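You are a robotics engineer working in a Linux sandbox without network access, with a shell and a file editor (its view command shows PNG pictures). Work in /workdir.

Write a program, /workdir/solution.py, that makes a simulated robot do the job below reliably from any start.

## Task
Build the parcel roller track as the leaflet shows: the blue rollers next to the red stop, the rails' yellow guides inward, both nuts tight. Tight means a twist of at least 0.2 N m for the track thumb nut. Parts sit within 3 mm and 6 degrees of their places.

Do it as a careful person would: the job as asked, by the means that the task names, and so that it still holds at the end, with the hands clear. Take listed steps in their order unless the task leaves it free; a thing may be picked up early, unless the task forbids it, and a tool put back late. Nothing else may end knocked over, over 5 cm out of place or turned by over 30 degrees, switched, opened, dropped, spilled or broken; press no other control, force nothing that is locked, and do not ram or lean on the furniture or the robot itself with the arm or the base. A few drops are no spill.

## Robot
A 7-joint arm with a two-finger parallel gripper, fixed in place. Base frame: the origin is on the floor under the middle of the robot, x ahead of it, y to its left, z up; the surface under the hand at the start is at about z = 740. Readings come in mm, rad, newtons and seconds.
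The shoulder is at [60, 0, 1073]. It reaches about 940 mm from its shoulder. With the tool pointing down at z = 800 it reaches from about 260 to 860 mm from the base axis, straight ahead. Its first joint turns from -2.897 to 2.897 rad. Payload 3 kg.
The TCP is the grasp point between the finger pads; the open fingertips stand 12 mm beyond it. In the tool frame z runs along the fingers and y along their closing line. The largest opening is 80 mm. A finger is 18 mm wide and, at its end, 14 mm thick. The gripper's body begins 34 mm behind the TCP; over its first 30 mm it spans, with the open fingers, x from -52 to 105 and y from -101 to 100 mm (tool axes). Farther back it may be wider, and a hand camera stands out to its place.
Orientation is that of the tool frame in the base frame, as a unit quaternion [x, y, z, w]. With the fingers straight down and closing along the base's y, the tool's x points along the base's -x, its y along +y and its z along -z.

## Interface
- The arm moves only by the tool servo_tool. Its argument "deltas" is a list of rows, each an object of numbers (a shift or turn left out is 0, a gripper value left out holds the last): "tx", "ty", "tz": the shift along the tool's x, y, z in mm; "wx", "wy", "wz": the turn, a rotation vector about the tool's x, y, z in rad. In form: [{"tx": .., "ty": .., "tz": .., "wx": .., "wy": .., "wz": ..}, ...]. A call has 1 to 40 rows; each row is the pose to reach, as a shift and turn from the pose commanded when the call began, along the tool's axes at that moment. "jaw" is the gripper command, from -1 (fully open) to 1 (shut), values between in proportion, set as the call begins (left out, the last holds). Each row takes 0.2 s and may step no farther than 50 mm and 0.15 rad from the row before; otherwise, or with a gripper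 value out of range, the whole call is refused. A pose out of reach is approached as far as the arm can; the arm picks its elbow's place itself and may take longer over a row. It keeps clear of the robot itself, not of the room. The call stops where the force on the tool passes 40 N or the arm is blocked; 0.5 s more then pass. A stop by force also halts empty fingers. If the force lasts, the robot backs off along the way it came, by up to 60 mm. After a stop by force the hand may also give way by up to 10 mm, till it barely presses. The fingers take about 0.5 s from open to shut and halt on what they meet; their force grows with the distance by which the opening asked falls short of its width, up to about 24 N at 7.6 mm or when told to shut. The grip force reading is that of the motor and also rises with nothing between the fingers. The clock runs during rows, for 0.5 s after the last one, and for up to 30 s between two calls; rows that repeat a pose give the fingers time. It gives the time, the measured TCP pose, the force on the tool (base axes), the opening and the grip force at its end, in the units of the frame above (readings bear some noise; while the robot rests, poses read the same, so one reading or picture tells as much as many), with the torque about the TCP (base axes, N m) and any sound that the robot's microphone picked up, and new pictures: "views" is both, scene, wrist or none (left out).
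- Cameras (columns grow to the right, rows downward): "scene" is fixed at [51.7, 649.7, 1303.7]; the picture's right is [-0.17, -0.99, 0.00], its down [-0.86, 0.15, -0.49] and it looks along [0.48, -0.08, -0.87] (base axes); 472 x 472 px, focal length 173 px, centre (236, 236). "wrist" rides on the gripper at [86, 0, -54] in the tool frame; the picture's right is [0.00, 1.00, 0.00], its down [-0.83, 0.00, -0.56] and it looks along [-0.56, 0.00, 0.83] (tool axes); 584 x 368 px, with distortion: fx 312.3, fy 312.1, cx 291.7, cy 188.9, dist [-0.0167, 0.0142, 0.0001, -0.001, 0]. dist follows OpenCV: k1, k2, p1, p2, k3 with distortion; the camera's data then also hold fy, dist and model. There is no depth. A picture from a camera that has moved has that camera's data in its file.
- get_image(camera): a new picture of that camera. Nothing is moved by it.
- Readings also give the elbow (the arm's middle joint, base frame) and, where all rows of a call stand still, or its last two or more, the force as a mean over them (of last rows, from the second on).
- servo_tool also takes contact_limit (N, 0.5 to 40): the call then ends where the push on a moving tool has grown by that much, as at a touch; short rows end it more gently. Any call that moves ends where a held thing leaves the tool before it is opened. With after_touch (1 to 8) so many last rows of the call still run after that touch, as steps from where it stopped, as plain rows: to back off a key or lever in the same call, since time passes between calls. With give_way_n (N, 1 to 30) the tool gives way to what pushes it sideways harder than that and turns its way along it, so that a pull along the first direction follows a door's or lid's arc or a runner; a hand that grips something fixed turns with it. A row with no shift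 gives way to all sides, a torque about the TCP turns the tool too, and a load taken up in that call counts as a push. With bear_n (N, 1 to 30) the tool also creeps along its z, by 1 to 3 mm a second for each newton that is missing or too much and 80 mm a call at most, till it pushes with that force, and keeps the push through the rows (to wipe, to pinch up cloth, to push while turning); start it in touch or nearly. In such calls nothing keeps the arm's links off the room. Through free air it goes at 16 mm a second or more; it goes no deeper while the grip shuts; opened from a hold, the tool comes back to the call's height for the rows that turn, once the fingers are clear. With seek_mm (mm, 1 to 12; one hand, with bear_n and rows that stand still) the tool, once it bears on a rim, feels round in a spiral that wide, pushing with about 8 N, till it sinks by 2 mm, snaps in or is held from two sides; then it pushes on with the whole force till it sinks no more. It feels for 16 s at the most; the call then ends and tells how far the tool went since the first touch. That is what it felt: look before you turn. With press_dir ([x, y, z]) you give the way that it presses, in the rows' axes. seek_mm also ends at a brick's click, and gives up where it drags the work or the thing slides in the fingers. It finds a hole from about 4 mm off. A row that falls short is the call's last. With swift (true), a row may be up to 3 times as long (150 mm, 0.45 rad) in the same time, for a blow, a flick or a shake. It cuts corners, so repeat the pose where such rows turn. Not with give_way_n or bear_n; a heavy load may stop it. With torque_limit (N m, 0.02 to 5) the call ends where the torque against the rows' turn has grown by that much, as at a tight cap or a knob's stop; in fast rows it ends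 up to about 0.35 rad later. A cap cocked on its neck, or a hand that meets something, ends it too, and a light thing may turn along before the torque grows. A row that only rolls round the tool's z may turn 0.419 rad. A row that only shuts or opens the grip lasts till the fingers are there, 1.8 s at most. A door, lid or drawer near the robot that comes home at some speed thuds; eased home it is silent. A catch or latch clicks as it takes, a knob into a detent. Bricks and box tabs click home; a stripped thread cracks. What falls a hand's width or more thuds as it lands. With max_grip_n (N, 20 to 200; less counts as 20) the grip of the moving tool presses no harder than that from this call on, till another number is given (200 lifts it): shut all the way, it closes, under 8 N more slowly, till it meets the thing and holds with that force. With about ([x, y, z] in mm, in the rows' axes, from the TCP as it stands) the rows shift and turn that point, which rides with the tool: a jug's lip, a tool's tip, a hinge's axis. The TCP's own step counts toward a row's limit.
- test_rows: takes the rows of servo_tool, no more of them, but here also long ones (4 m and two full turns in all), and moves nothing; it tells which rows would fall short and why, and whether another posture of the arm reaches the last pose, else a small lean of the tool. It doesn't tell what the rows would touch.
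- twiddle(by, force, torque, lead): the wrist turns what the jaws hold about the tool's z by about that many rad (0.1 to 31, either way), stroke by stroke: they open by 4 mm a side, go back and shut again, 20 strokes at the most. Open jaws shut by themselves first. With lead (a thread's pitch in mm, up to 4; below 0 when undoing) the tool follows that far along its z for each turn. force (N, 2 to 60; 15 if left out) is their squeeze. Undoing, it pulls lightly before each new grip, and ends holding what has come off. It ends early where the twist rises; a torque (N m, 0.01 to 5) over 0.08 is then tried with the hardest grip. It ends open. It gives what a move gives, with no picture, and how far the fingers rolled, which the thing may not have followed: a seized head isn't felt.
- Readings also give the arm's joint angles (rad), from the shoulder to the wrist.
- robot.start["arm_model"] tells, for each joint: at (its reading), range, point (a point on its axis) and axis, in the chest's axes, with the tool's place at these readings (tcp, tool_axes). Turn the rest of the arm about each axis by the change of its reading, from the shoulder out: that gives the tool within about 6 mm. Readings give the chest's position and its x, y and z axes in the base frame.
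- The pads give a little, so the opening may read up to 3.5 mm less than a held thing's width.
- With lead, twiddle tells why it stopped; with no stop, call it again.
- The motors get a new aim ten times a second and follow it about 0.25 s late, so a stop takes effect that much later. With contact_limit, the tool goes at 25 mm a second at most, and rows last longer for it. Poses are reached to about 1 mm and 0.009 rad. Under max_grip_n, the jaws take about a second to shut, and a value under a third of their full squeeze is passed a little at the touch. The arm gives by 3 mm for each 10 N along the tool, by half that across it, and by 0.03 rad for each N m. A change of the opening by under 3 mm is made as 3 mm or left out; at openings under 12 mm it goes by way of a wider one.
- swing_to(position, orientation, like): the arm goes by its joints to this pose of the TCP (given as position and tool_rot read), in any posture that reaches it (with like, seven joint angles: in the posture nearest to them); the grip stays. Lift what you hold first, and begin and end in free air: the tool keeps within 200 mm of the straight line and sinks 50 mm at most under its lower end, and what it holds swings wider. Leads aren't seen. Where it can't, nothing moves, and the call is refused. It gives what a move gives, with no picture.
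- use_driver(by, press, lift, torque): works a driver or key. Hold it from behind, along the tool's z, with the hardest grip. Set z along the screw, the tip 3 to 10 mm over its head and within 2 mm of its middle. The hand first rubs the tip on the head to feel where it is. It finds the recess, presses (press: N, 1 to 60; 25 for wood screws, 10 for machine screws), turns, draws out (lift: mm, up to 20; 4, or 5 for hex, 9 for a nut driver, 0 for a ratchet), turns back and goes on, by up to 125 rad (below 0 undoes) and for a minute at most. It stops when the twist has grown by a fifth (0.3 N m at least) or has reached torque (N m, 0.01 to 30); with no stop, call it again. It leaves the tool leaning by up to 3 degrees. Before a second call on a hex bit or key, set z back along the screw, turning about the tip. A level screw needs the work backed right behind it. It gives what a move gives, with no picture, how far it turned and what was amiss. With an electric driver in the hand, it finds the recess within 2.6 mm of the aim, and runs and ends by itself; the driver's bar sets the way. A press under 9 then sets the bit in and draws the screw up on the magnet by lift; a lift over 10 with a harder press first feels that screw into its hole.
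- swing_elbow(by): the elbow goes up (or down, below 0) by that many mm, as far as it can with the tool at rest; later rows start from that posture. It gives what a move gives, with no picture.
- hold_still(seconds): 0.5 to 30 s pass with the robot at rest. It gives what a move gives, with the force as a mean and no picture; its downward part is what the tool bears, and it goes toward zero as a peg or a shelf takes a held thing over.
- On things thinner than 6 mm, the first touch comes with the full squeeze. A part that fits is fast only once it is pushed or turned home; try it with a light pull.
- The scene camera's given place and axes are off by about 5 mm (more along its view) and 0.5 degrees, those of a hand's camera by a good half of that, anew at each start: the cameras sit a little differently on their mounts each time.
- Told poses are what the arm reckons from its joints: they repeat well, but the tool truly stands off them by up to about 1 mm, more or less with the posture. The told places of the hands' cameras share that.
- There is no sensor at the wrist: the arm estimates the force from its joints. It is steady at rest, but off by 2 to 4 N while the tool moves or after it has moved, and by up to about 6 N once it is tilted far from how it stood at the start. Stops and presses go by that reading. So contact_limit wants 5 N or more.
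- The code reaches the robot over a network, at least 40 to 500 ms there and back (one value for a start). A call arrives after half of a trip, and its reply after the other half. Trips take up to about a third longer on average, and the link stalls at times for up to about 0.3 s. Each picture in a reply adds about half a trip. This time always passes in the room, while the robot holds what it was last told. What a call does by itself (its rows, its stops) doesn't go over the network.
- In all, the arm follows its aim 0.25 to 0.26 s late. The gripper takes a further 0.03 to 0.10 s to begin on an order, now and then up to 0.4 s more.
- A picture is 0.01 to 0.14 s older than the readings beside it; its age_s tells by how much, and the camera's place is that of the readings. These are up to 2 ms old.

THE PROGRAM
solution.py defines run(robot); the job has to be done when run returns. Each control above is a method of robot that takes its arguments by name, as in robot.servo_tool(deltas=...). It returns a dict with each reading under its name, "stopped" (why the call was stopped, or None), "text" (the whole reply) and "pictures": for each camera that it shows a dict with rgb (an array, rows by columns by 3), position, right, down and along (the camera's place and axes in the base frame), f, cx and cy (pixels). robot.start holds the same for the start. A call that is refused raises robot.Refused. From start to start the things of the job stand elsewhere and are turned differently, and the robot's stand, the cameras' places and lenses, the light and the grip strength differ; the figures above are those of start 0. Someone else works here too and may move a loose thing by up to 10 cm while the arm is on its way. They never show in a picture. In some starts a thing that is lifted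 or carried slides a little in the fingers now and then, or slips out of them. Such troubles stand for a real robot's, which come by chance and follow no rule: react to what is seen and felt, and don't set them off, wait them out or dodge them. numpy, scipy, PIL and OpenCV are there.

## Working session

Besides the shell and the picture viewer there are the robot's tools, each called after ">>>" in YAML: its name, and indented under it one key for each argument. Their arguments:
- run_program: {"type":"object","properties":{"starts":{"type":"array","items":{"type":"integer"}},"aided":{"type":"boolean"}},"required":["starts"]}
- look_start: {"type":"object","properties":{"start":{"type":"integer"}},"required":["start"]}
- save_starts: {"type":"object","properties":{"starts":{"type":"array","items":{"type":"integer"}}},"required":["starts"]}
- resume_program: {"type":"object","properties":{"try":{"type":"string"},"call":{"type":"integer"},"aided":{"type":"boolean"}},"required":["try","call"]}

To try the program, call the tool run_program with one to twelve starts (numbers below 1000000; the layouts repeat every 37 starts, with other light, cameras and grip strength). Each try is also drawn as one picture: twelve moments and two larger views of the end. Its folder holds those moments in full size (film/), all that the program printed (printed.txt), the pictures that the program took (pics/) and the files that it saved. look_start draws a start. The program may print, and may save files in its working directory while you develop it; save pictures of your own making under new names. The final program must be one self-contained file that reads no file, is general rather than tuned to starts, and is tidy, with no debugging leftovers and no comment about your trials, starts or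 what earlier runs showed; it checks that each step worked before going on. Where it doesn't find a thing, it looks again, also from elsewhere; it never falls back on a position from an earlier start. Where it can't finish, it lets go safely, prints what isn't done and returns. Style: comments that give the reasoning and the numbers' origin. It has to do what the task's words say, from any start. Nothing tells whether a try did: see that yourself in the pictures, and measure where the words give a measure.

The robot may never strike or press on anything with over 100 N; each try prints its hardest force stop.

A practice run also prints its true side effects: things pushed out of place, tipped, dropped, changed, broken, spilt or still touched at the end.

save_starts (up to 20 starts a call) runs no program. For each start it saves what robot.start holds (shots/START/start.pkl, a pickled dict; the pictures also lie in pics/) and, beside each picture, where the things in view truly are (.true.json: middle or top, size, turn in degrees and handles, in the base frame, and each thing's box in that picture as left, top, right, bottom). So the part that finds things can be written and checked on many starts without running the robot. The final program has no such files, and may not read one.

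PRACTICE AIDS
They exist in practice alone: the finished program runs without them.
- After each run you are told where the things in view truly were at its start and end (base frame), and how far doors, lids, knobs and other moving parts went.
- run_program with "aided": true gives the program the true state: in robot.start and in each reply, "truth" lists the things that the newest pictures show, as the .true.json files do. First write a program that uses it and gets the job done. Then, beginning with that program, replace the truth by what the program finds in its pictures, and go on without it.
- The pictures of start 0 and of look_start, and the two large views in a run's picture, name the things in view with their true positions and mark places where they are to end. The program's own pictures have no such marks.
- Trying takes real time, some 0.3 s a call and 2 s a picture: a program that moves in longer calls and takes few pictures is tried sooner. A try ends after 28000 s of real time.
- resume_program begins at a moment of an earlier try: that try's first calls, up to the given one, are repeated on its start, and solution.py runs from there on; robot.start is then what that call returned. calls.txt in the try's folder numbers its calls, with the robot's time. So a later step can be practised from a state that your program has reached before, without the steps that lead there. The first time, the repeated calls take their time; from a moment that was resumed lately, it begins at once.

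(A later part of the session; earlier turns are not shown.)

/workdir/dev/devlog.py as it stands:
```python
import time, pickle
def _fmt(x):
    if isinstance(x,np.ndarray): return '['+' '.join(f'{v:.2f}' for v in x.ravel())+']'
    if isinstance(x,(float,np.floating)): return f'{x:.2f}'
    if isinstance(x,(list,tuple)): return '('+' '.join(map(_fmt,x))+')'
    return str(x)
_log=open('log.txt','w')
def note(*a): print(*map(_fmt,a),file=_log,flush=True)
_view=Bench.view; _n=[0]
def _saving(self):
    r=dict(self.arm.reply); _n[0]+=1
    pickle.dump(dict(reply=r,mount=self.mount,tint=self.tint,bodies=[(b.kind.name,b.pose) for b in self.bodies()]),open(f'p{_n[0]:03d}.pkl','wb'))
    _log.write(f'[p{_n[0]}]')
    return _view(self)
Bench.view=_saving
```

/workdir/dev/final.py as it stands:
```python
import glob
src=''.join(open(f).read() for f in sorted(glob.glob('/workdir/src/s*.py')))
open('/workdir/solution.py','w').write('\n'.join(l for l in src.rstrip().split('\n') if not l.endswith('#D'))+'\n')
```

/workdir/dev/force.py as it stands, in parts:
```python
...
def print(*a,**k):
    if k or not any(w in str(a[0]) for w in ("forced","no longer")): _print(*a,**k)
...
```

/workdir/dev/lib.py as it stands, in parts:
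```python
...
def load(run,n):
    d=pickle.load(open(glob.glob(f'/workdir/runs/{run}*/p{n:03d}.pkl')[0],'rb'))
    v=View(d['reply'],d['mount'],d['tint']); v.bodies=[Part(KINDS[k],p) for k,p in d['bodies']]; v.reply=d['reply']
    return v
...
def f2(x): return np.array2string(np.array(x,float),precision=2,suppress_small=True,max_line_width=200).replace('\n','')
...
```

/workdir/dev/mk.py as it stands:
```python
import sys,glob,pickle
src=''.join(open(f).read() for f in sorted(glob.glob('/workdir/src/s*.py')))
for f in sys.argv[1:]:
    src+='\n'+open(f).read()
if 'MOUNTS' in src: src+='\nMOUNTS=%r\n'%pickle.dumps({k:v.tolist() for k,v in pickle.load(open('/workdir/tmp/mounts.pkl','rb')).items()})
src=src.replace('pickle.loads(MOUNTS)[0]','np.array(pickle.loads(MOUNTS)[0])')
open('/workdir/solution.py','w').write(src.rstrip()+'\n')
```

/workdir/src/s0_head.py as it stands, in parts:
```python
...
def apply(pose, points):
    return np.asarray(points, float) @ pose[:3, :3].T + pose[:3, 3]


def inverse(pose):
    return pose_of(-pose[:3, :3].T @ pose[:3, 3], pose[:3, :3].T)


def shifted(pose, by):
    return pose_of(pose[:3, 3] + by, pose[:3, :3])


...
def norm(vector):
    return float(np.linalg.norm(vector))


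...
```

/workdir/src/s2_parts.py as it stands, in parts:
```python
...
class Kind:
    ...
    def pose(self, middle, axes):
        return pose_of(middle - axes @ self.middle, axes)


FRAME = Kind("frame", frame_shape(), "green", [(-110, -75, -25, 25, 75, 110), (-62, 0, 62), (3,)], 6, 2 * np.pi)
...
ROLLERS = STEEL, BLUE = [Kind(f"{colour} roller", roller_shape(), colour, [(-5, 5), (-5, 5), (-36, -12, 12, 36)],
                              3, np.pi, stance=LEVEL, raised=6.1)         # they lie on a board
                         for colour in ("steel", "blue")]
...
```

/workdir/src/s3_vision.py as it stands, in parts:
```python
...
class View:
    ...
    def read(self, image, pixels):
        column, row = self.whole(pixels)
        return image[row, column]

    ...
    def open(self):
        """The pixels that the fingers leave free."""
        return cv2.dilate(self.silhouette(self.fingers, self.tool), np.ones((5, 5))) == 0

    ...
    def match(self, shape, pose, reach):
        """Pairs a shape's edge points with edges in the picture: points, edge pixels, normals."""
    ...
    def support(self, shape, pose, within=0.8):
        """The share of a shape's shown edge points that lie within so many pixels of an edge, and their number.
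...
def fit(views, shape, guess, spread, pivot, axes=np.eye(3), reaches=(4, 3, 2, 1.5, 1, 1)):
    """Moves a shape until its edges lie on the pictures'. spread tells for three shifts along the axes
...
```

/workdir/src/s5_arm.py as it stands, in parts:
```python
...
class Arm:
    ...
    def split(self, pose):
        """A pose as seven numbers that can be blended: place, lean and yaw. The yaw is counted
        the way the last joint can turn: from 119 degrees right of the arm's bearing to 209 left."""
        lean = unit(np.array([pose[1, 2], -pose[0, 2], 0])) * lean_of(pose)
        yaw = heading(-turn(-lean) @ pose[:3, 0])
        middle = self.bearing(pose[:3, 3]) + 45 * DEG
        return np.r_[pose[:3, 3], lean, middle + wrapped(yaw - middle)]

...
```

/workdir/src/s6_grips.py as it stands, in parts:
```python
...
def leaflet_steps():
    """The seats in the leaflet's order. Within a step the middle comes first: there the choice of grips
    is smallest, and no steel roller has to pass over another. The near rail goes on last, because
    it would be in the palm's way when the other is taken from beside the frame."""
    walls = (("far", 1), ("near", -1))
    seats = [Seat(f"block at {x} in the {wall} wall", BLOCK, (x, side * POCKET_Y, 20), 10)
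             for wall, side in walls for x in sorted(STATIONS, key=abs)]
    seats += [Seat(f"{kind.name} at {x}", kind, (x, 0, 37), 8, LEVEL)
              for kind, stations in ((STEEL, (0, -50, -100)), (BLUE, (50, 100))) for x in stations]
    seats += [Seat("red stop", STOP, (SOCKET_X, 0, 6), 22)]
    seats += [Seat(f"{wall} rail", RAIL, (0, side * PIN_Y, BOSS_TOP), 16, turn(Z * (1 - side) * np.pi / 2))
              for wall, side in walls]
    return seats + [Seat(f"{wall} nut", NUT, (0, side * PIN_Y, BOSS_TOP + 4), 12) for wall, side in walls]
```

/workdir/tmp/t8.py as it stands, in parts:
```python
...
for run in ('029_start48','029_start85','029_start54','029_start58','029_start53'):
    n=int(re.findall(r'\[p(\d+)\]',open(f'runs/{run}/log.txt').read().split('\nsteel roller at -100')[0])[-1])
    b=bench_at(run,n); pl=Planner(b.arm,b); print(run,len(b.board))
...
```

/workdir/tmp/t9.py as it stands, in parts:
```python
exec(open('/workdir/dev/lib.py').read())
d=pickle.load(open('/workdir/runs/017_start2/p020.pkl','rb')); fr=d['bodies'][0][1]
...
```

>>> run_program:
  starts: [111,112,113,114,115,116,117,118,119,120,121,122]

```text
start 111: the program ran to its end; ended at 1035 s after 354 calls; force stops 0; side effects: none; picture: runs/030_start111/film.png
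truly, at the start (base frame, mm): track frame middle [350.0, 570.0, 769.0], turned -43.0 degrees; bearing block middle [310.0, 284.0, 751.0], turned -42.0 degrees; bearing block middle [383.0, 243.0, 751.0], turned -43.0 degrees; bearing block middle [546.0, 221.0, 751.0], turned -63.0 degrees; bearing block middle [335.0, 368.0, 751.0], turned -68.0 degrees; bearing block middle [414.0, 321.0, 751.0], turned -24.0 degrees; bearing block middle [403.0, 211.0, 751.0], turned -54.0 degrees; bearing block middle [505.0, 432.0, 751.0], turned -35.0 degrees; bearing block middle [532.0, 394.0, 751.0], turned -53.0 degrees; bearing block middle [565.0, 427.0, 751.0], turned -65.0 degrees; bearing block middle [429.0, 370.0, 751.0], turned -38.0 degrees; steel roller middle [124.0, 719.0, 759.0], turned 40.0 degrees; steel roller middle [167.0, 755.0, 759.0], turned 40.0 degrees; steel roller middle [253.0, 827.0, 759.0], turned 40.0 degrees; blue brake roller middle [81.0, 683.0, 759.0], turned 40.0 degrees; blue brake roller middle [210.0, 791.0, 759.0], turned 40.0 degrees
truly, at the end (base frame, mm): track frame middle [350.0, 570.0, 769.0], turned -43.0 degrees; bearing block middle [322.0, 685.0, 771.0], turned -43.0 degrees; bearing block middle [358.0, 651.0, 771.0], turned -43.0 degrees; bearing block middle [430.0, 582.0, 771.0], turned -43.0 degrees; bearing block middle [394.0, 616.0, 771.0], turned -43.0 degrees; steel roller middle [350.0, 570.0, 777.0], turned -43.0 degrees; steel roller middle [315.0, 604.0, 777.0], turned -43.0 degrees; steel roller middle [279.0, 640.0, 777.0], turned -43.0 degrees; blue brake roller middle [387.0, 536.0, 777.0], turned -43.0 degrees; guide rail middle [300.0, 519.0, 793.0], turned 137.0 degrees; guide rail middle [400.0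, 622.0, 793.0], turned -43.0 degrees; track thumb nut middle [295.0, 512.0, 802.0], turned -71.0 degrees; track thumb nut middle [405.0, 628.0, 802.0], turned -59.0 degrees; ribbed board middle [167.0, 755.0, 745.0], turned -50.0 degrees; track leaflet middle [482.0, 860.0, 873.0], turned -45.0 degrees
The track is built and both nuts are tight.

start 112: the program ran to its end; ended at 1023 s after 331 calls; force stops 0; side effects: none; picture: runs/030_start112/film.png
truly, at the start (base frame, mm): track frame middle [355.0, 606.0, 769.0], turned -59.0 degrees; bearing block middle [511.0, 256.0, 751.0], turned -70.0 degrees; bearing block middle [391.0, 358.0, 751.0], turned -33.0 degrees; bearing block middle [411.0, 313.0, 751.0], turned -62.0 degrees; bearing block middle [414.0, 213.0, 751.0], turned -30.0 degrees; bearing block middle [425.0, 367.0, 751.0], turned -43.0 degrees; bearing block middle [457.0, 321.0, 751.0], turned -48.0 degrees; bearing block middle [577.0, 389.0, 751.0], turned -62.0 degrees; bearing block middle [434.0, 410.0, 751.0], turned -42.0 degrees; steel roller middle [99.0, 757.0, 759.0], turned 32.0 degrees; steel roller middle [146.0, 786.0, 759.0], turned 32.0 degrees; steel roller middle [242.0, 845.0, 759.0], turned 32.0 degrees; blue brake roller middle [51.0, 727.0, 759.0], turned 32.0 degrees; blue brake roller middle [194.0, 816.0, 759.0], turned 32.0 degrees; guide rail middle [201.0, 424.0, 751.0], turned -42.0 degrees; guide rail middle [239.0, 471.0, 751.0], turned -45.0 degrees
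truly, at the end (base frame, mm): track frame middle [354.0, 606.0, 769.0], turned -59.0 degrees; bearing block middle [383.0, 682.0, 771.0], turned -59.0 degrees; bearing block middle [435.0, 595.0, 771.0], turned -59.0 degrees; bearing block middle [410.0, 639.0, 771.0], turned -59.0 degrees; bearing block middle [358.0, 724.0, 771.0], turned 121.0 degrees; steel roller middle [354.0, 606.0, 777.0], turned -59.0 degrees; steel roller middle [329.0, 649.0, 777.0], turned -59.0 degrees; steel roller middle [303.0, 692.0, 777.0], turned -59.0 degrees; blue brake roller middle [380.0, 563.0, 777.0], turned -59.0 degrees; guide rail middle [293.0, 568.0, 793.0], turned 121.0 degrees; guide rail middle [416.0, 643.0, 793.0], turned -59.0 degrees; red end stop middle [421.0, 495.0, 777.0], turned 121.0 degrees; track thumb nut middle [423.0, 647.0, 802.0], turned -14.0 degrees; track thumb nut middle [286.0, 565.0, 802.0], turned -129.0 degrees; ribbed board middle [146.0, 786.0, 745.0], turned -58.0 degrees; track leaflet middle [574.0, 767.0, 873.0], turned -48.0 degrees
block at -100 in the far wall: things are no longer where they were
far nut: the part slipped out of the fingers
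The track is built and both nuts are tight.

start 113: the program ran to its end; ended at 1056 s after 341 calls; force stops 0; side effects: none; picture: runs/030_start113/film.png
truly, at the start (base frame, mm): track frame middle [384.0, 609.0, 769.0], turned -42.0 degrees; bearing block middle [366.0, 309.0, 751.0], turned -51.0 degrees; bearing block middle [307.0, 348.0, 751.0], turned -58.0 degrees; bearing block middle [544.0, 267.0, 751.0], turned -71.0 degrees; bearing block middle [360.0, 391.0, 751.0], turned -45.0 degrees; bearing block middle [401.0, 330.0, 751.0], turned -43.0 degrees; bearing block middle [425.0, 301.0, 751.0], turned -49.0 degrees; bearing block middle [519.0, 459.0, 751.0], turned -70.0 degrees; bearing block middle [432.0, 349.0, 751.0], turned -80.0 degrees; bearing block middle [560.0, 375.0, 751.0], turned -53.0 degrees; bearing block middle [517.0, 405.0, 751.0], turned -54.0 degrees; steel roller middle [33.0, 677.0, 759.0], turned 56.0 degrees; steel roller middle [64.0, 724.0, 759.0], turned 56.0 degrees; steel roller middle [127.0, 816.0, 759.0], turned 56.0 degrees; blue brake roller middle [1.0, 631.0, 759.0], turned 56.0 degrees; blue brake roller middle [96.0, 770.0, 759.0], turned 56.0 degrees
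truly, at the end (base frame, mm): track frame middle [383.0, 608.0, 769.0], turned -43.0 degrees; bearing block middle [354.0, 723.0, 771.0], turned -43.0 degrees; bearing block middle [463.0, 621.0, 771.0], turned -43.0 degrees; bearing block middle [426.0, 655.0, 771.0], turned -43.0 degrees; bearing block middle [390.0, 689.0, 771.0], turned -43.0 degrees; steel roller middle [346.0, 643.0, 777.0], turned -43.0 degrees; steel roller middle [383.0, 608.0, 777.0], turned -42.0 degrees; steel roller middle [310.0, 675.0, 777.0], turned -43.0 degrees; blue brake roller middle [420.0, 574.0, 777.0], turned -43.0 degrees; blue brake roller middle [457.0, 541.0, 777.0], turned -43.0 degrees; guide rail middle [335.0, 556.0, 793.0], turned 137.0 degrees; guide rail middle [433.0, 662.0, 793.0], turned -43.0 degrees; red end stop middle [479.0, 521.0, 777.0], turned 138.0 degrees; track thumb nut middle [329.0, 549.0, 802.0], turned -24.0 degrees; track thumb nut middle [438.0, 667.0, 802.0], turned -50.0 degrees; track leaflet middle [613.0, 698.0, 873.0], turned -45.0 degrees
block at -100 in the near wall: the part slipped out of the fingers
steel roller at 0: the part slipped out of the fingers
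The track is built and both nuts are tight.

start 114: the program ran to its end; ended at 1110 s after 322 calls; force stops 0; side effects: none; picture: runs/030_start114/film.png
truly, at the start (base frame, mm): track frame middle [348.0, 604.0, 769.0], turned -53.0 degrees; bearing block middle [346.0, 315.0, 751.0], turned -62.0 degrees; bearing block middle [389.0, 266.0, 751.0], turned -62.0 degrees; bearing block middle [397.0, 203.0, 751.0], turned -56.0 degrees; bearing block middle [373.0, 343.0, 751.0], turned -68.0 degrees; bearing block middle [393.0, 307.0, 751.0], turned -41.0 degrees; bearing block middle [454.0, 288.0, 751.0], turned -42.0 degrees; bearing block middle [520.0, 414.0, 751.0], turned -56.0 degrees; bearing block middle [399.0, 383.0, 751.0], turned -80.0 degrees; bearing block middle [448.0, 352.0, 751.0], turned -32.0 degrees; bearing block middle [457.0, 400.0, 751.0], turned -37.0 degrees; steel roller middle [22.0, 697.0, 759.0], turned 42.0 degrees; steel roller middle [64.0, 735.0, 759.0], turned 42.0 degrees; steel roller middle [147.0, 810.0, 759.0], turned 42.0 degrees; blue brake roller middle [-19.0, 659.0, 759.0], turned 42.0 degrees; blue brake roller middle [105.0, 772.0, 759.0], turned 42.0 degrees
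truly, at the end (base frame, mm): track frame middle [346.0, 604.0, 769.0], turned -54.0 degrees; bearing block middle [398.0, 642.0, 771.0], turned -54.0 degrees; bearing block middle [427.0, 602.0, 771.0], turned -54.0 degrees; bearing block middle [368.0, 682.0, 771.0], turned -54.0 degrees; bearing block middle [338.0, 722.0, 771.0], turned -54.0 degrees; steel roller middle [346.0, 604.0, 777.0], turned -54.0 degrees; steel roller middle [316.0, 644.0, 777.0], turned -54.0 degrees; steel roller middle [287.0, 684.0, 777.0], turned -53.0 degrees; blue brake roller middle [376.0, 564.0, 777.0], turned -54.0 degrees; guide rail middle [289.0, 561.0, 793.0], turned 126.0 degrees; guide rail middle [405.0, 646.0, 793.0], turned -54.0 degrees; track thumb nut middle [411.0, 651.0, 802.0], turned -92.0 degrees; track thumb nut middle [282.0, 556.0, 802.0], turned -83.0 degrees; ribbed board middle [65.0, 736.0, 745.0], turned -48.0 degrees; track leaflet middle [528.0, 792.0, 873.0], turned -45.0 degrees
The track is built and both nuts are tight.

start 115: the program ran to its end; ended at 911 s after 306 calls; force stops 0; side effects: none; picture: runs/030_start115/film.png
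truly, at the start (base frame, mm): track frame middle [313.0, 596.0, 769.0], turned -43.0 degrees; bearing block middle [322.0, 308.0, 751.0], turned -20.0 degrees; bearing block middle [344.0, 250.0, 751.0], turned -24.0 degrees; bearing block middle [447.0, 210.0, 751.0], turned -9.0 degrees; bearing block middle [366.0, 333.0, 751.0], turned -66.0 degrees; bearing block middle [272.0, 315.0, 751.0], turned -27.0 degrees; bearing block middle [565.0, 281.0, 751.0], turned -67.0 degrees; bearing block middle [383.0, 384.0, 751.0], turned -74.0 degrees; bearing block middle [530.0, 346.0, 751.0], turned -19.0 degrees; bearing block middle [436.0, 395.0, 751.0], turned -65.0 degrees; bearing block middle [454.0, 443.0, 751.0], turned -25.0 degrees; steel roller middle [35.0, 653.0, 759.0], turned 52.0 degrees; steel roller middle [69.0, 697.0, 759.0], turned 52.0 degrees; steel roller middle [138.0, 786.0, 759.0], turned 52.0 degrees; blue brake roller middle [1.0, 608.0, 759.0], turned 52.0 degrees; blue brake roller middle [104.0, 741.0, 759.0], turned 52.0 degrees
truly, at the end (base frame, mm): track frame middle [313.0, 595.0, 769.0], turned -43.0 degrees; bearing block middle [356.0, 642.0, 771.0], turned -43.0 degrees; bearing block middle [320.0, 676.0, 771.0], turned -43.0 degrees; bearing block middle [393.0, 608.0, 771.0], turned -43.0 degrees; bearing block middle [284.0, 710.0, 771.0], turned 137.0 degrees; steel roller middle [313.0, 595.0, 777.0], turned -43.0 degrees; steel roller middle [276.0, 630.0, 777.0], turned -43.0 degrees; steel roller middle [240.0, 663.0, 777.0], turned -43.0 degrees; blue brake roller middle [350.0, 561.0, 777.0], turned -43.0 degrees; blue brake roller middle [386.0, 527.0, 777.0], turned -43.0 degrees; guide rail middle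 [264.0, 542.0, 793.0], turned 137.0 degrees; guide rail middle [362.0, 649.0, 793.0], turned -43.0 degrees; red end stop middle [408.0, 507.0, 777.0], turned 137.0 degrees; track thumb nut middle [368.0, 654.0, 802.0], turned -103.0 degrees; track thumb nut middle [259.0, 537.0, 802.0], turned -72.0 degrees; ribbed board middle [69.0, 696.0, 745.0], turned -38.0 degrees
block at -50 in the far wall: things are no longer where they were
The track is built and both nuts are tight.

start 116: the program ran to its end; ended at 974 s after 320 calls; force stops 0; side effects: none; picture: runs/030_start116/film.png
truly, at the start (base frame, mm): track frame middle [337.0, 590.0, 769.0], turned -43.0 degrees; bearing block middle [276.0, 327.0, 751.0], turned -13.0 degrees; bearing block middle [326.0, 314.0, 751.0], turned -31.0 degrees; bearing block middle [552.0, 270.0, 751.0], turned -40.0 degrees; bearing block middle [350.0, 337.0, 751.0], turned -66.0 degrees; bearing block middle [394.0, 325.0, 751.0], turned -52.0 degrees; bearing block middle [522.0, 248.0, 751.0], turned -42.0 degrees; bearing block middle [400.0, 378.0, 751.0], turned -52.0 degrees; bearing block middle [516.0, 447.0, 751.0], turned -65.0 degrees; bearing block middle [478.0, 321.0, 751.0], turned -37.0 degrees; bearing block middle [478.0, 436.0, 751.0], turned -68.0 degrees; steel roller middle [15.0, 678.0, 759.0], turned 33.0 degrees; steel roller middle [62.0, 709.0, 759.0], turned 33.0 degrees; steel roller middle [157.0, 769.0, 759.0], turned 33.0 degrees; blue brake roller middle [-32.0, 648.0, 759.0], turned 33.0 degrees; blue brake roller middle [110.0, 739.0, 759.0], turned 33.0 degrees
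truly, at the end (base frame, mm): track frame middle [337.0, 590.0, 769.0], turned -43.0 degrees; bearing block middle [381.0, 636.0, 771.0], turned -43.0 degrees; bearing block middle [345.0, 671.0, 771.0], turned -43.0 degrees; bearing block middle [417.0, 602.0, 771.0], turned -43.0 degrees; bearing block middle [308.0, 705.0, 771.0], turned -43.0 degrees; steel roller middle [337.0, 590.0, 777.0], turned -43.0 degrees; steel roller middle [301.0, 623.0, 777.0], turned -43.0 degrees; steel roller middle [265.0, 658.0, 777.0], turned -43.0 degrees; blue brake roller middle [373.0, 555.0, 777.0], turned -43.0 degrees; blue brake roller middle [410.0, 521.0, 777.0], turned -43.0 degrees; guide rail middle [386.0, 642.0, 793.0], turned -43.0 degrees; guide rail middle [288.0, 538.0, 793.0], turned 137.0 degrees; red end stop middle [432.0, 501.0, 777.0], turned 137.0 degrees; track thumb nut middle [392.0, 648.0, 802.0], turned -85.0 degrees; track thumb nut middle [282.0, 531.0, 802.0], turned -81.0 degrees; track leaflet middle [445.0, 810.0, 873.0], turned -41.0 degrees
block at 50 in the near wall: things are no longer where they were
The track is built and both nuts are tight.

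start 117: the program ran to its end; ended at 969 s after 308 calls; force stops 0; side effects: none; picture: runs/030_start117/film.png
truly, at the start (base frame, mm): track frame middle [350.0, 607.0, 769.0], turned -38.0 degrees; bearing block middle [344.0, 312.0, 751.0], turned -20.0 degrees; bearing block middle [385.0, 276.0, 751.0], turned -67.0 degrees; bearing block middle [533.0, 232.0, 751.0], turned -30.0 degrees; bearing block middle [368.0, 356.0, 751.0], turned -39.0 degrees; bearing block middle [441.0, 301.0, 751.0], turned -39.0 degrees; bearing block middle [395.0, 326.0, 751.0], turned -43.0 degrees; bearing block middle [391.0, 392.0, 751.0], turned -63.0 degrees; bearing block middle [528.0, 411.0, 751.0], turned -38.0 degrees; bearing block middle [615.0, 346.0, 751.0], turned -32.0 degrees; bearing block middle [527.0, 496.0, 751.0], turned -40.0 degrees; steel roller middle [53.0, 636.0, 759.0], turned 52.0 degrees; steel roller middle [87.0, 681.0, 759.0], turned 52.0 degrees; steel roller middle [155.0, 769.0, 759.0], turned 52.0 degrees; blue brake roller middle [18.0, 592.0, 759.0], turned 52.0 degrees; blue brake roller middle [121.0, 725.0, 759.0], turned 52.0 degrees
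truly, at the end (base frame, mm): track frame middle [350.0, 606.0, 769.0], turned -38.0 degrees; bearing block middle [311.0, 719.0, 771.0], turned -38.0 degrees; bearing block middle [350.0, 688.0, 771.0], turned -38.0 degrees; bearing block middle [429.0, 626.0, 771.0], turned -38.0 degrees; bearing block middle [390.0, 657.0, 771.0], turned -38.0 degrees; steel roller middle [351.0, 607.0, 777.0], turned -38.0 degrees; steel roller middle [311.0, 638.0, 777.0], turned -38.0 degrees; steel roller middle [272.0, 668.0, 777.0], turned -38.0 degrees; blue brake roller middle [389.0, 576.0, 777.0], turned -38.0 degrees; blue brake roller middle [429.0, 545.0, 777.0], turned -38.0 degrees; guide rail middle [307.0, 550.0, 793.0], turned 142.0 degrees; guide rail middle [395.0, 664.0, 793.0], turned -38.0 degrees; red end stop middle [453.0, 527.0, 777.0], turned 142.0 degrees; track thumb nut middle [400.0, 669.0, 802.0], turned -80.0 degrees; track thumb nut middle [301.0, 543.0, 802.0], turned -84.0 degrees; ribbed board middle [86.0, 680.0, 745.0], turned -37.0 degrees
block at -100 in the far wall: things are no longer where they were
The track is built and both nuts are tight.

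start 118: the program ran to its end; ended at 997 s after 328 calls; force stops 0; side effects: none; picture: runs/030_start118/film.png
truly, at the start (base frame, mm): track frame middle [349.0, 575.0, 769.0], turned -48.0 degrees; bearing block middle [332.0, 322.0, 751.0], turned -19.0 degrees; bearing block middle [295.0, 348.0, 751.0], turned -33.0 degrees; bearing block middle [413.0, 242.0, 751.0], turned -8.0 degrees; bearing block middle [274.0, 323.0, 751.0], turned -50.0 degrees; bearing block middle [321.0, 285.0, 751.0], turned -49.0 degrees; bearing block middle [347.0, 243.0, 751.0], turned -39.0 degrees; bearing block middle [521.0, 432.0, 751.0], turned -23.0 degrees; bearing block middle [363.0, 293.0, 751.0], turned -65.0 degrees; bearing block middle [594.0, 391.0, 751.0], turned -17.0 degrees; bearing block middle [420.0, 361.0, 751.0], turned -18.0 degrees; steel roller middle [29.0, 681.0, 759.0], turned 33.0 degrees; steel roller middle [77.0, 711.0, 759.0], turned 33.0 degrees; steel roller middle [171.0, 772.0, 759.0], turned 33.0 degrees; blue brake roller middle [-18.0, 651.0, 759.0], turned 33.0 degrees; blue brake roller middle [124.0, 741.0, 759.0], turned 33.0 degrees
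truly, at the end (base frame, mm): track frame middle [348.0, 575.0, 769.0], turned -49.0 degrees; bearing block middle [429.0, 580.0, 771.0], turned -49.0 degrees; bearing block middle [363.0, 655.0, 771.0], turned -49.0 degrees; bearing block middle [396.0, 617.0, 771.0], turned -49.0 degrees; bearing block middle [330.0, 692.0, 771.0], turned 132.0 degrees; steel roller middle [348.0, 574.0, 777.0], turned -48.0 degrees; steel roller middle [315.0, 612.0, 777.0], turned -48.0 degrees; steel roller middle [282.0, 650.0, 777.0], turned -48.0 degrees; blue brake roller middle [381.0, 538.0, 777.0], turned -48.0 degrees; guide rail middle [294.0, 527.0, 793.0], turned 132.0 degrees; guide rail middle [402.0, 623.0, 793.0], turned -49.0 degrees; track thumb nut middle [408.0, 628.0, 802.0], turned -79.0 degrees; track thumb nut middle [288.0, 522.0, 802.0], turned -63.0 degrees; ribbed board middle [78.0, 712.0, 745.0], turned -57.0 degrees; track leaflet middle [459.0, 851.0, 873.0], turned -50.0 degrees
block at 0 in the far wall: things are no longer where they were
The track is built and both nuts are tight.

start 119: the program ran to its end; ended at 1022 s after 299 calls; force stops 0; side effects: none; picture: runs/030_start119/film.png
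truly, at the start (base frame, mm): track frame middle [373.0, 576.0, 769.0], turned -46.0 degrees; bearing block middle [336.0, 373.0, 751.0], turned -17.0 degrees; bearing block middle [348.0, 298.0, 751.0], turned -33.0 degrees; bearing block middle [447.0, 215.0, 751.0], turned -75.0 degrees; bearing block middle [382.0, 395.0, 751.0], turned -57.0 degrees; bearing block middle [422.0, 303.0, 751.0], turned -58.0 degrees; bearing block middle [453.0, 261.0, 751.0], turned -42.0 degrees; bearing block middle [371.0, 352.0, 751.0], turned -18.0 degrees; bearing block middle [479.0, 338.0, 751.0], turned -59.0 degrees; bearing block middle [561.0, 425.0, 751.0], turned -56.0 degrees; bearing block middle [461.0, 389.0, 751.0], turned -39.0 degrees; steel roller middle [28.0, 677.0, 759.0], turned 22.0 degrees; steel roller middle [80.0, 698.0, 759.0], turned 22.0 degrees; steel roller middle [184.0, 739.0, 759.0], turned 22.0 degrees; blue brake roller middle [-24.0, 657.0, 759.0], turned 22.0 degrees; blue brake roller middle [132.0, 718.0, 759.0], turned 22.0 degrees
truly, at the end (base frame, mm): track frame middle [373.0, 576.0, 769.0], turned -46.0 degrees; bearing block middle [349.0, 692.0, 771.0], turned -46.0 degrees; bearing block middle [453.0, 584.0, 771.0], turned -46.0 degrees; bearing block middle [418.0, 620.0, 771.0], turned -46.0 degrees; bearing block middle [384.0, 656.0, 771.0], turned -46.0 degrees; steel roller middle [373.0, 576.0, 777.0], turned -46.0 degrees; steel roller middle [338.0, 612.0, 777.0], turned -46.0 degrees; steel roller middle [302.0, 647.0, 777.0], turned -46.0 degrees; blue brake roller middle [407.0, 540.0, 777.0], turned -46.0 degrees; guide rail middle [322.0, 525.0, 793.0], turned 134.0 degrees; guide rail middle [425.0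, 625.0, 793.0], turned -46.0 degrees; track thumb nut middle [315.0, 520.0, 802.0], turned -35.0 degrees; track thumb nut middle [430.0, 631.0, 802.0], turned -75.0 degrees; track leaflet middle [491.0, 792.0, 873.0], turned -49.0 degrees; ribbed board middle [82.0, 698.0, 745.0], turned -69.0 degrees
block at -50 in the far wall: things are no longer where they were
The track is built and both nuts are tight.

start 120: the program ran to its end; ended at 972 s after 312 calls; force stops 0; side effects: none; picture: runs/030_start120/film.png
truly, at the start (base frame, mm): track frame middle [355.0, 569.0, 769.0], turned -40.0 degrees; bearing block middle [315.0, 314.0, 751.0], turned -26.0 degrees; bearing block middle [506.0, 248.0, 751.0], turned -36.0 degrees; bearing block middle [554.0, 227.0, 751.0], turned -54.0 degrees; bearing block middle [399.0, 336.0, 751.0], turned -54.0 degrees; bearing block middle [410.0, 276.0, 751.0], turned -77.0 degrees; bearing block middle [532.0, 279.0, 751.0], turned -25.0 degrees; bearing block middle [285.0, 350.0, 751.0], turned -15.0 degrees; bearing block middle [550.0, 417.0, 751.0], turned -81.0 degrees; bearing block middle [439.0, 358.0, 751.0], turned -46.0 degrees; bearing block middle [460.0, 419.0, 751.0], turned -51.0 degrees; steel roller middle [61.0, 677.0, 759.0], turned 39.0 degrees; steel roller middle [104.0, 713.0, 759.0], turned 39.0 degrees; steel roller middle [191.0, 783.0, 759.0], turned 39.0 degrees; blue brake roller middle [17.0, 642.0, 759.0], turned 39.0 degrees; blue brake roller middle [148.0, 748.0, 759.0], turned 39.0 degrees
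truly, at the end (base frame, mm): track frame middle [355.0, 569.0, 769.0], turned -40.0 degrees; bearing block middle [434.0, 586.0, 771.0], turned -40.0 degrees; bearing block middle [396.0, 618.0, 771.0], turned -40.0 degrees; bearing block middle [357.0, 650.0, 771.0], turned -40.0 degrees; bearing block middle [319.0, 683.0, 771.0], turned -40.0 degrees; steel roller middle [355.0, 569.0, 777.0], turned -40.0 degrees; steel roller middle [316.0, 601.0, 777.0], turned -40.0 degrees; steel roller middle [278.0, 634.0, 777.0], turned -40.0 degrees; blue brake roller middle [392.0, 537.0, 777.0], turned -40.0 degrees; blue brake roller middle [431.0, 505.0, 777.0], turned -40.0 degrees; guide rail middle [308.0, 513.0, 793.0], turned 140.0 degrees; guide rail middle [401.0, 624.0, 793.0], turned -40.0 degrees; red end stop middle [454.0, 486.0, 777.0], turned 140.0 degrees; track thumb nut middle [406.0, 630.0, 802.0], turned -96.0 degrees; track thumb nut middle [303.0, 507.0, 802.0], turned -54.0 degrees; ribbed board middle [105.0, 713.0, 745.0], turned -51.0 degrees
The track is built and both nuts are tight.

start 121: the program ran to its end; ended at 1123 s after 344 calls; force stops 0; side effects: none; picture: runs/030_start121/film.png
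truly, at the start (base frame, mm): track frame middle [372.0, 603.0, 769.0], turned -57.0 degrees; bearing block middle [331.0, 268.0, 751.0], turned -21.0 degrees; bearing block middle [301.0, 304.0, 751.0], turned -71.0 degrees; bearing block middle [505.0, 231.0, 751.0], turned -74.0 degrees; bearing block middle [368.0, 303.0, 751.0], turned -63.0 degrees; bearing block middle [328.0, 357.0, 751.0], turned -78.0 degrees; bearing block middle [400.0, 329.0, 751.0], turned -45.0 degrees; bearing block middle [484.0, 383.0, 751.0], turned -43.0 degrees; bearing block middle [441.0, 370.0, 751.0], turned -27.0 degrees; bearing block middle [477.0, 322.0, 751.0], turned -70.0 degrees; bearing block middle [465.0, 437.0, 751.0], turned -54.0 degrees; steel roller middle [62.0, 737.0, 759.0], turned 31.0 degrees; steel roller middle [110.0, 765.0, 759.0], turned 31.0 degrees; steel roller middle [206.0, 822.0, 759.0], turned 31.0 degrees; blue brake roller middle [13.0, 708.0, 759.0], turned 31.0 degrees; blue brake roller middle [158.0, 794.0, 759.0], turned 31.0 degrees
truly, at the end (base frame, mm): track frame middle [369.0, 601.0, 769.0], turned -57.0 degrees; bearing block middle [423.0, 636.0, 771.0], turned -57.0 degrees; bearing block middle [395.0, 678.0, 771.0], turned -57.0 degrees; bearing block middle [450.0, 594.0, 771.0], turned -57.0 degrees; bearing block middle [368.0, 719.0, 771.0], turned -57.0 degrees; steel roller middle [369.0, 601.0, 777.0], turned -57.0 degrees; steel roller middle [342.0, 643.0, 777.0], turned -57.0 degrees; steel roller middle [315.0, 684.0, 777.0], turned -57.0 degrees; blue brake roller middle [398.0, 559.0, 777.0], turned -57.0 degrees; guide rail middle [430.0, 640.0, 793.0], turned -57.0 degrees; guide rail middle [309.0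, 560.0, 793.0], turned 123.0 degrees; track thumb nut middle [302.0, 557.0, 802.0], turned -80.0 degrees; track thumb nut middle [436.0, 644.0, 802.0], turned -108.0 degrees; ribbed board middle [109.0, 765.0, 745.0], turned -59.0 degrees; track leaflet middle [514.0, 827.0, 873.0], turned -49.0 degrees
The track is built and both nuts are tight.

start 122: the program ran to its end; ended at 1081 s after 357 calls; force stops 0; side effects: none; picture: runs/030_start122/film.png
truly, at the start (base frame, mm): track frame middle [370.0, 595.0, 769.0], turned -56.0 degrees; bearing block middle [358.0, 304.0, 751.0], turned -63.0 degrees; bearing block middle [506.0, 250.0, 751.0], turned -61.0 degrees; bearing block middle [472.0, 201.0, 751.0], turned -73.0 degrees; bearing block middle [373.0, 338.0, 751.0], turned -51.0 degrees; bearing block middle [375.0, 248.0, 751.0], turned -32.0 degrees; bearing block middle [392.0, 205.0, 751.0], turned -59.0 degrees; bearing block middle [542.0, 421.0, 751.0], turned -45.0 degrees; bearing block middle [311.0, 317.0, 751.0], turned -55.0 degrees; bearing block middle [488.0, 307.0, 751.0], turned -72.0 degrees; bearing block middle [437.0, 399.0, 751.0], turned -44.0 degrees; steel roller middle [116.0, 723.0, 759.0], turned 55.0 degrees; steel roller middle [148.0, 769.0, 759.0], turned 55.0 degrees; steel roller middle [212.0, 860.0, 759.0], turned 55.0 degrees; blue brake roller middle [84.0, 677.0, 759.0], turned 55.0 degrees; blue brake roller middle [180.0, 814.0, 759.0], turned 55.0 degrees
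truly, at the end (base frame, mm): track frame middle [370.0, 595.0, 769.0], turned -56.0 degrees; bearing block middle [423.0, 631.0, 771.0], turned -56.0 degrees; bearing block middle [450.0, 588.0, 771.0], turned -56.0 degrees; bearing block middle [396.0, 672.0, 771.0], turned -56.0 degrees; bearing block middle [368.0, 714.0, 771.0], turned 124.0 degrees; steel roller middle [370.0, 595.0, 777.0], turned -56.0 degrees; steel roller middle [343.0, 637.0, 777.0], turned -56.0 degrees; steel roller middle [315.0, 678.0, 777.0], turned 124.0 degrees; blue brake roller middle [397.0, 554.0, 777.0], turned -56.0 degrees; blue brake roller middle [425.0, 511.0, 777.0], turned -56.0 degrees; guide rail middle [311.0, 555.0, 793.0], turned 124.0 degrees; guide rail middle [430.0, 635.0, 793.0], turned -56.0 degrees; red end stop middle [442.0, 487.0, 777.0], turned 124.0 degrees; track thumb nut middle [303.0, 551.0, 802.0], turned -163.0 degrees; track thumb nut middle [436.0, 639.0, 802.0], turned -82.0 degrees; ribbed board middle [149.0, 769.0, 745.0], turned -35.0 degrees
steel roller at -50: the part slipped out of the fingers
The track is built and both nuts are tight.
```

```bash
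cd /workdir; grep -A8 "^steel roller at -100" runs/030_start111/log.txt | cut -c1-190; cat runs/030_start111/printed.txt | head -5; ls runs/030_start111/pics | tail -4; python - <<'E'
import re,glob,numpy as np,collections
D=collections.defaultdict(list)
for f in glob.glob('runs/029*/log.txt')+glob.glob('runs/030*/log.txt'):
    seat=None;last={}
    for l in open(f):
        l=re.sub(r'\[p\d+\]','',l)
        if m:=re.match(r'((block|steel|blue|red|far|near).*?) [\d.]+ \d+$',l): seat=m[1]
        elif m:=re.match(r'  off seat \[(.*)\] (.*)',l): last[seat]=[*map(float,m[1].split()),float(m[2])]
    for s,v in last.items(): D[s.split()[0] if s.split()[0] not in('far','near') else s.split()[1]].append(v)
for k,v in D.items(): v=np.array(v); print(k,len(v),'mean',v.mean(0).round(2),'sd',v.std(0).round(2),'max',np.abs(v).max(0).round(2))
E
```

```text
steel roller at -100 330.50 42
  plan cost 9.00 [-247.14 118.68 20.24] -> [-100.00 0.00 37.00] width 26 leans (11 5) yaws (54 -25) room 3.20 6.65 42
   test_rows every row is in reach
[p50]  hover [0.95 0.25 0.00] 1.62 ()
  shut None 25.10 [0.14 0.04 0.23]
[p51]  in hand [0.53 -0.22 -1.11] [-0.04 0.16 -0.19] 0.79
  frame [0.48 0.06 0.01] 0.01 0.84 87
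  press 2.08 [-1.20 -1.40 1.70]
  down [0.47 0.49 0.28] [-1.10 -0.80 -1.20]
The track is built and both nuts are tight.
401_wrist.json
401_wrist.png
402_wrist.json
402_wrist.png
block 240 mean [ 0.   -0.03  0.    0.25] sd [0.35 0.35 0.   0.2 ] max [1.11 1.27 0.   0.98]
steel 72 mean [ 0.05 -0.22 -0.14  0.2 ] sd [0.43 0.27 0.38 0.11] max [0.98 1.35 0.96 0.63]
blue 48 mean [-0.08 -0.2   0.02  0.19] sd [0.47 0.23 0.4  0.09] max [0.91 0.74 0.86 0.46]
red 24 mean [-0.13  0.41  0.68  0.28] sd [0.24 0.27 0.24 0.14] max [0.59 0.84 1.48 0.67]
rail 48 mean [-0.   -0.18 -0.38  0.62] sd [0.57 0.37 0.43 0.35] max [1.58 1.04 1.47 1.09]
nut 48 mean [ 0.21 -0.46 -0.03  0.91] sd [0.45 0.87 0.42 0.49] max [1.23 4.22 1.   1.92]
```

```bash
cd /workdir; grep -A11 "^steel roller at -100" runs/030_start111/log.txt | tail -3 | cut -c1-190; cat > tmp/t10.py <<'E'
exec(open('/workdir/dev/lib.py').read())
seats=[s for s in leaflet_steps() if s.kind in ROLLERS]
def measure(run,ns):
    vs=[load(run,n) for n in ns]; B=vs[-1].bodies; fr=B[0]
    for v in vs: v.screens=[(b.shape,b.pose) for b in B if b is not fr]
    fp=fit(vs,fr.shape,fr.pose,(2,2,0,0,0,0.02),FRAME.middle,reaches=(3,2,1,1))
    out=[]
    for s in seats:
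        me=min((b for b in B if b.kind is s.kind),key=lambda b:norm(b.middle-apply(fp,s.pose[:3,3])))
        for v in vs: v.screens=[(b.shape,b.pose) for b in B if b is not me]
        best=max(((np.mean([v.support(s.kind.shape,p,1.0)[0] for v in vs]),apply(inverse(fp),p[:3,3])[1]) for d in (-2,0,2) for p in [fit(vs,s.kind.shape,fp@shifted(s.pose,Y*d),(0.2,2,0.2,0,0,0),np.zeros(3),fp[:3,:3],reaches=(2,1.5,1,1))]))
        out.append(best[1])
    return out
for run in sorted(glob.glob('/workdir/runs/030*'))[:8]:
    t=open(run+'/log.txt').read(); run=run.split('/')[-1]
    def pics(a,b): return [int(x) for x in re.findall(r'\[p(\d+)\]',t[t.index('\n'+a):t.index('\n'+b) if b else None])]
    print(run,f2(measure(run,pics('red stop','far rail')[-2:])),f2(measure(run,pics('near rail','far nut')[-2:])),f2(measure(run,pics('near nut',None)[-4:-1])))
E
python tmp/t10.py
```

```text
[p52][p53]  inspect 0.89 ((0.90 1.00 0.00 0.97) (0.89 1.00 0.00 0.93))
  off seat [-0.20 -0.12 -0.54] 0.26
blue roller at 50 355.80 43
030_start111 [-0.71  0.45  2.    0.57 -0.02] [-0.45  0.42  0.03  0.68 -0.02] [-1.41 -0.37  0.83 -2.31 -1.07]
030_start112 [-0.59 -0.07  2.    0.45 -0.69] [-0.79 -0.17 -0.27  0.29 -1.35] [-0.69 -0.08  0.04 -1.89 -0.65]
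030_start113 [-0.33  2.01  2.   -0.6   0.13] [-0.45 -0.15 -0.7  -1.68 -0.57] [-0.14  0.11 -2.1  -2.12 -1.13]
030_start114 [ 0.18 -2.06  2.    0.25  0.8 ] [ 0.15  0.08 -1.16  0.16  0.59] [-0.93 -1.43 -2.05 -2.05 -0.9 ]
030_start115 [-0.2   0.39  2.    0.41 -0.02] [-0.49  0.11 -1.55  0.31 -0.13] [ 0.43  0.98  0.26  1.22 -1.13]
030_start116 [ 0.3  -0.32  2.   -0.27 -0.49] [ 0.09 -0.45 -0.95 -2.97 -3.28] [ 0.05 -2.5   0.07 -2.49 -0.74]
030_start117 [ 0.4   0.13  2.   -0.41 -0.  ] [ 0.7   0.33 -0.44 -0.08  0.33] [-0.03 -0.28 -2.38 -2.82 -2.35]
030_start118 [-0.34 -0.23  2.    0.01  0.04] [-0.02  0.1  -1.83  0.32  0.36] [-0.17  0.11 -0.09 -1.61 -1.4 ]
```

```bash
cd /workdir; python dev/final.py; python - <<'E'
import ast,re,collections
src=open('solution.py').read(); t=ast.parse(src)
used=collections.Counter()
for n in ast.walk(t):
    if isinstance(n,ast.Name) and isinstance(n.ctx,ast.Load): used[n.id]+=1
    if isinstance(n,ast.Attribute) and isinstance(n.ctx,ast.Load): used[n.attr]+=1
for n in ast.walk(t):
    names=[]
    if isinstance(n,(ast.FunctionDef,ast.ClassDef)): names=[n.name]
    elif isinstance(n,ast.alias): names=[n.asname or n.name]
    elif isinstance(n,ast.Name) and isinstance(n.ctx,ast.Store): names=[n.id]
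    elif isinstance(n,ast.Attribute) and isinstance(n.ctx,ast.Store): names=[n.attr]
    for x in names:
        if not used[x] and x not in('_','__init__','run'): print('unused',x,n.lineno)
for f in ast.walk(t):
    if isinstance(f,ast.FunctionDef):
        loads={n.id for n in ast.walk(f) if isinstance(n,ast.Name) and isinstance(n.ctx,ast.Load)}
        st={n.id for n in ast.walk(f) if isinstance(n,ast.Name) and isinstance(n.ctx,ast.Store)}|{a.arg for a in f.args.args}
        for x in st-loads-{'_','self'}: print('local unused',f.name,x)
print([ (i+1,len(l)) for i,l in enumerate(src.split('\n')) if len(l)>120])
E
grep -n "note(\|time\.\|\.info" solution.py; python dev/mk.py dev/devlog.py
```

```text
local unused check_frame shown
[(760, 121), (885, 123), (1106, 124), (1210, 121), (1213, 125), (1217, 132), (1254, 121), (1446, 121), (1455, 121), (1479, 121), (1483, 122), (1513, 122), (1580, 123), (1643, 122), (1689, 125), (1701, 121), (1703, 122), (1718, 124), (1829, 121)]
```

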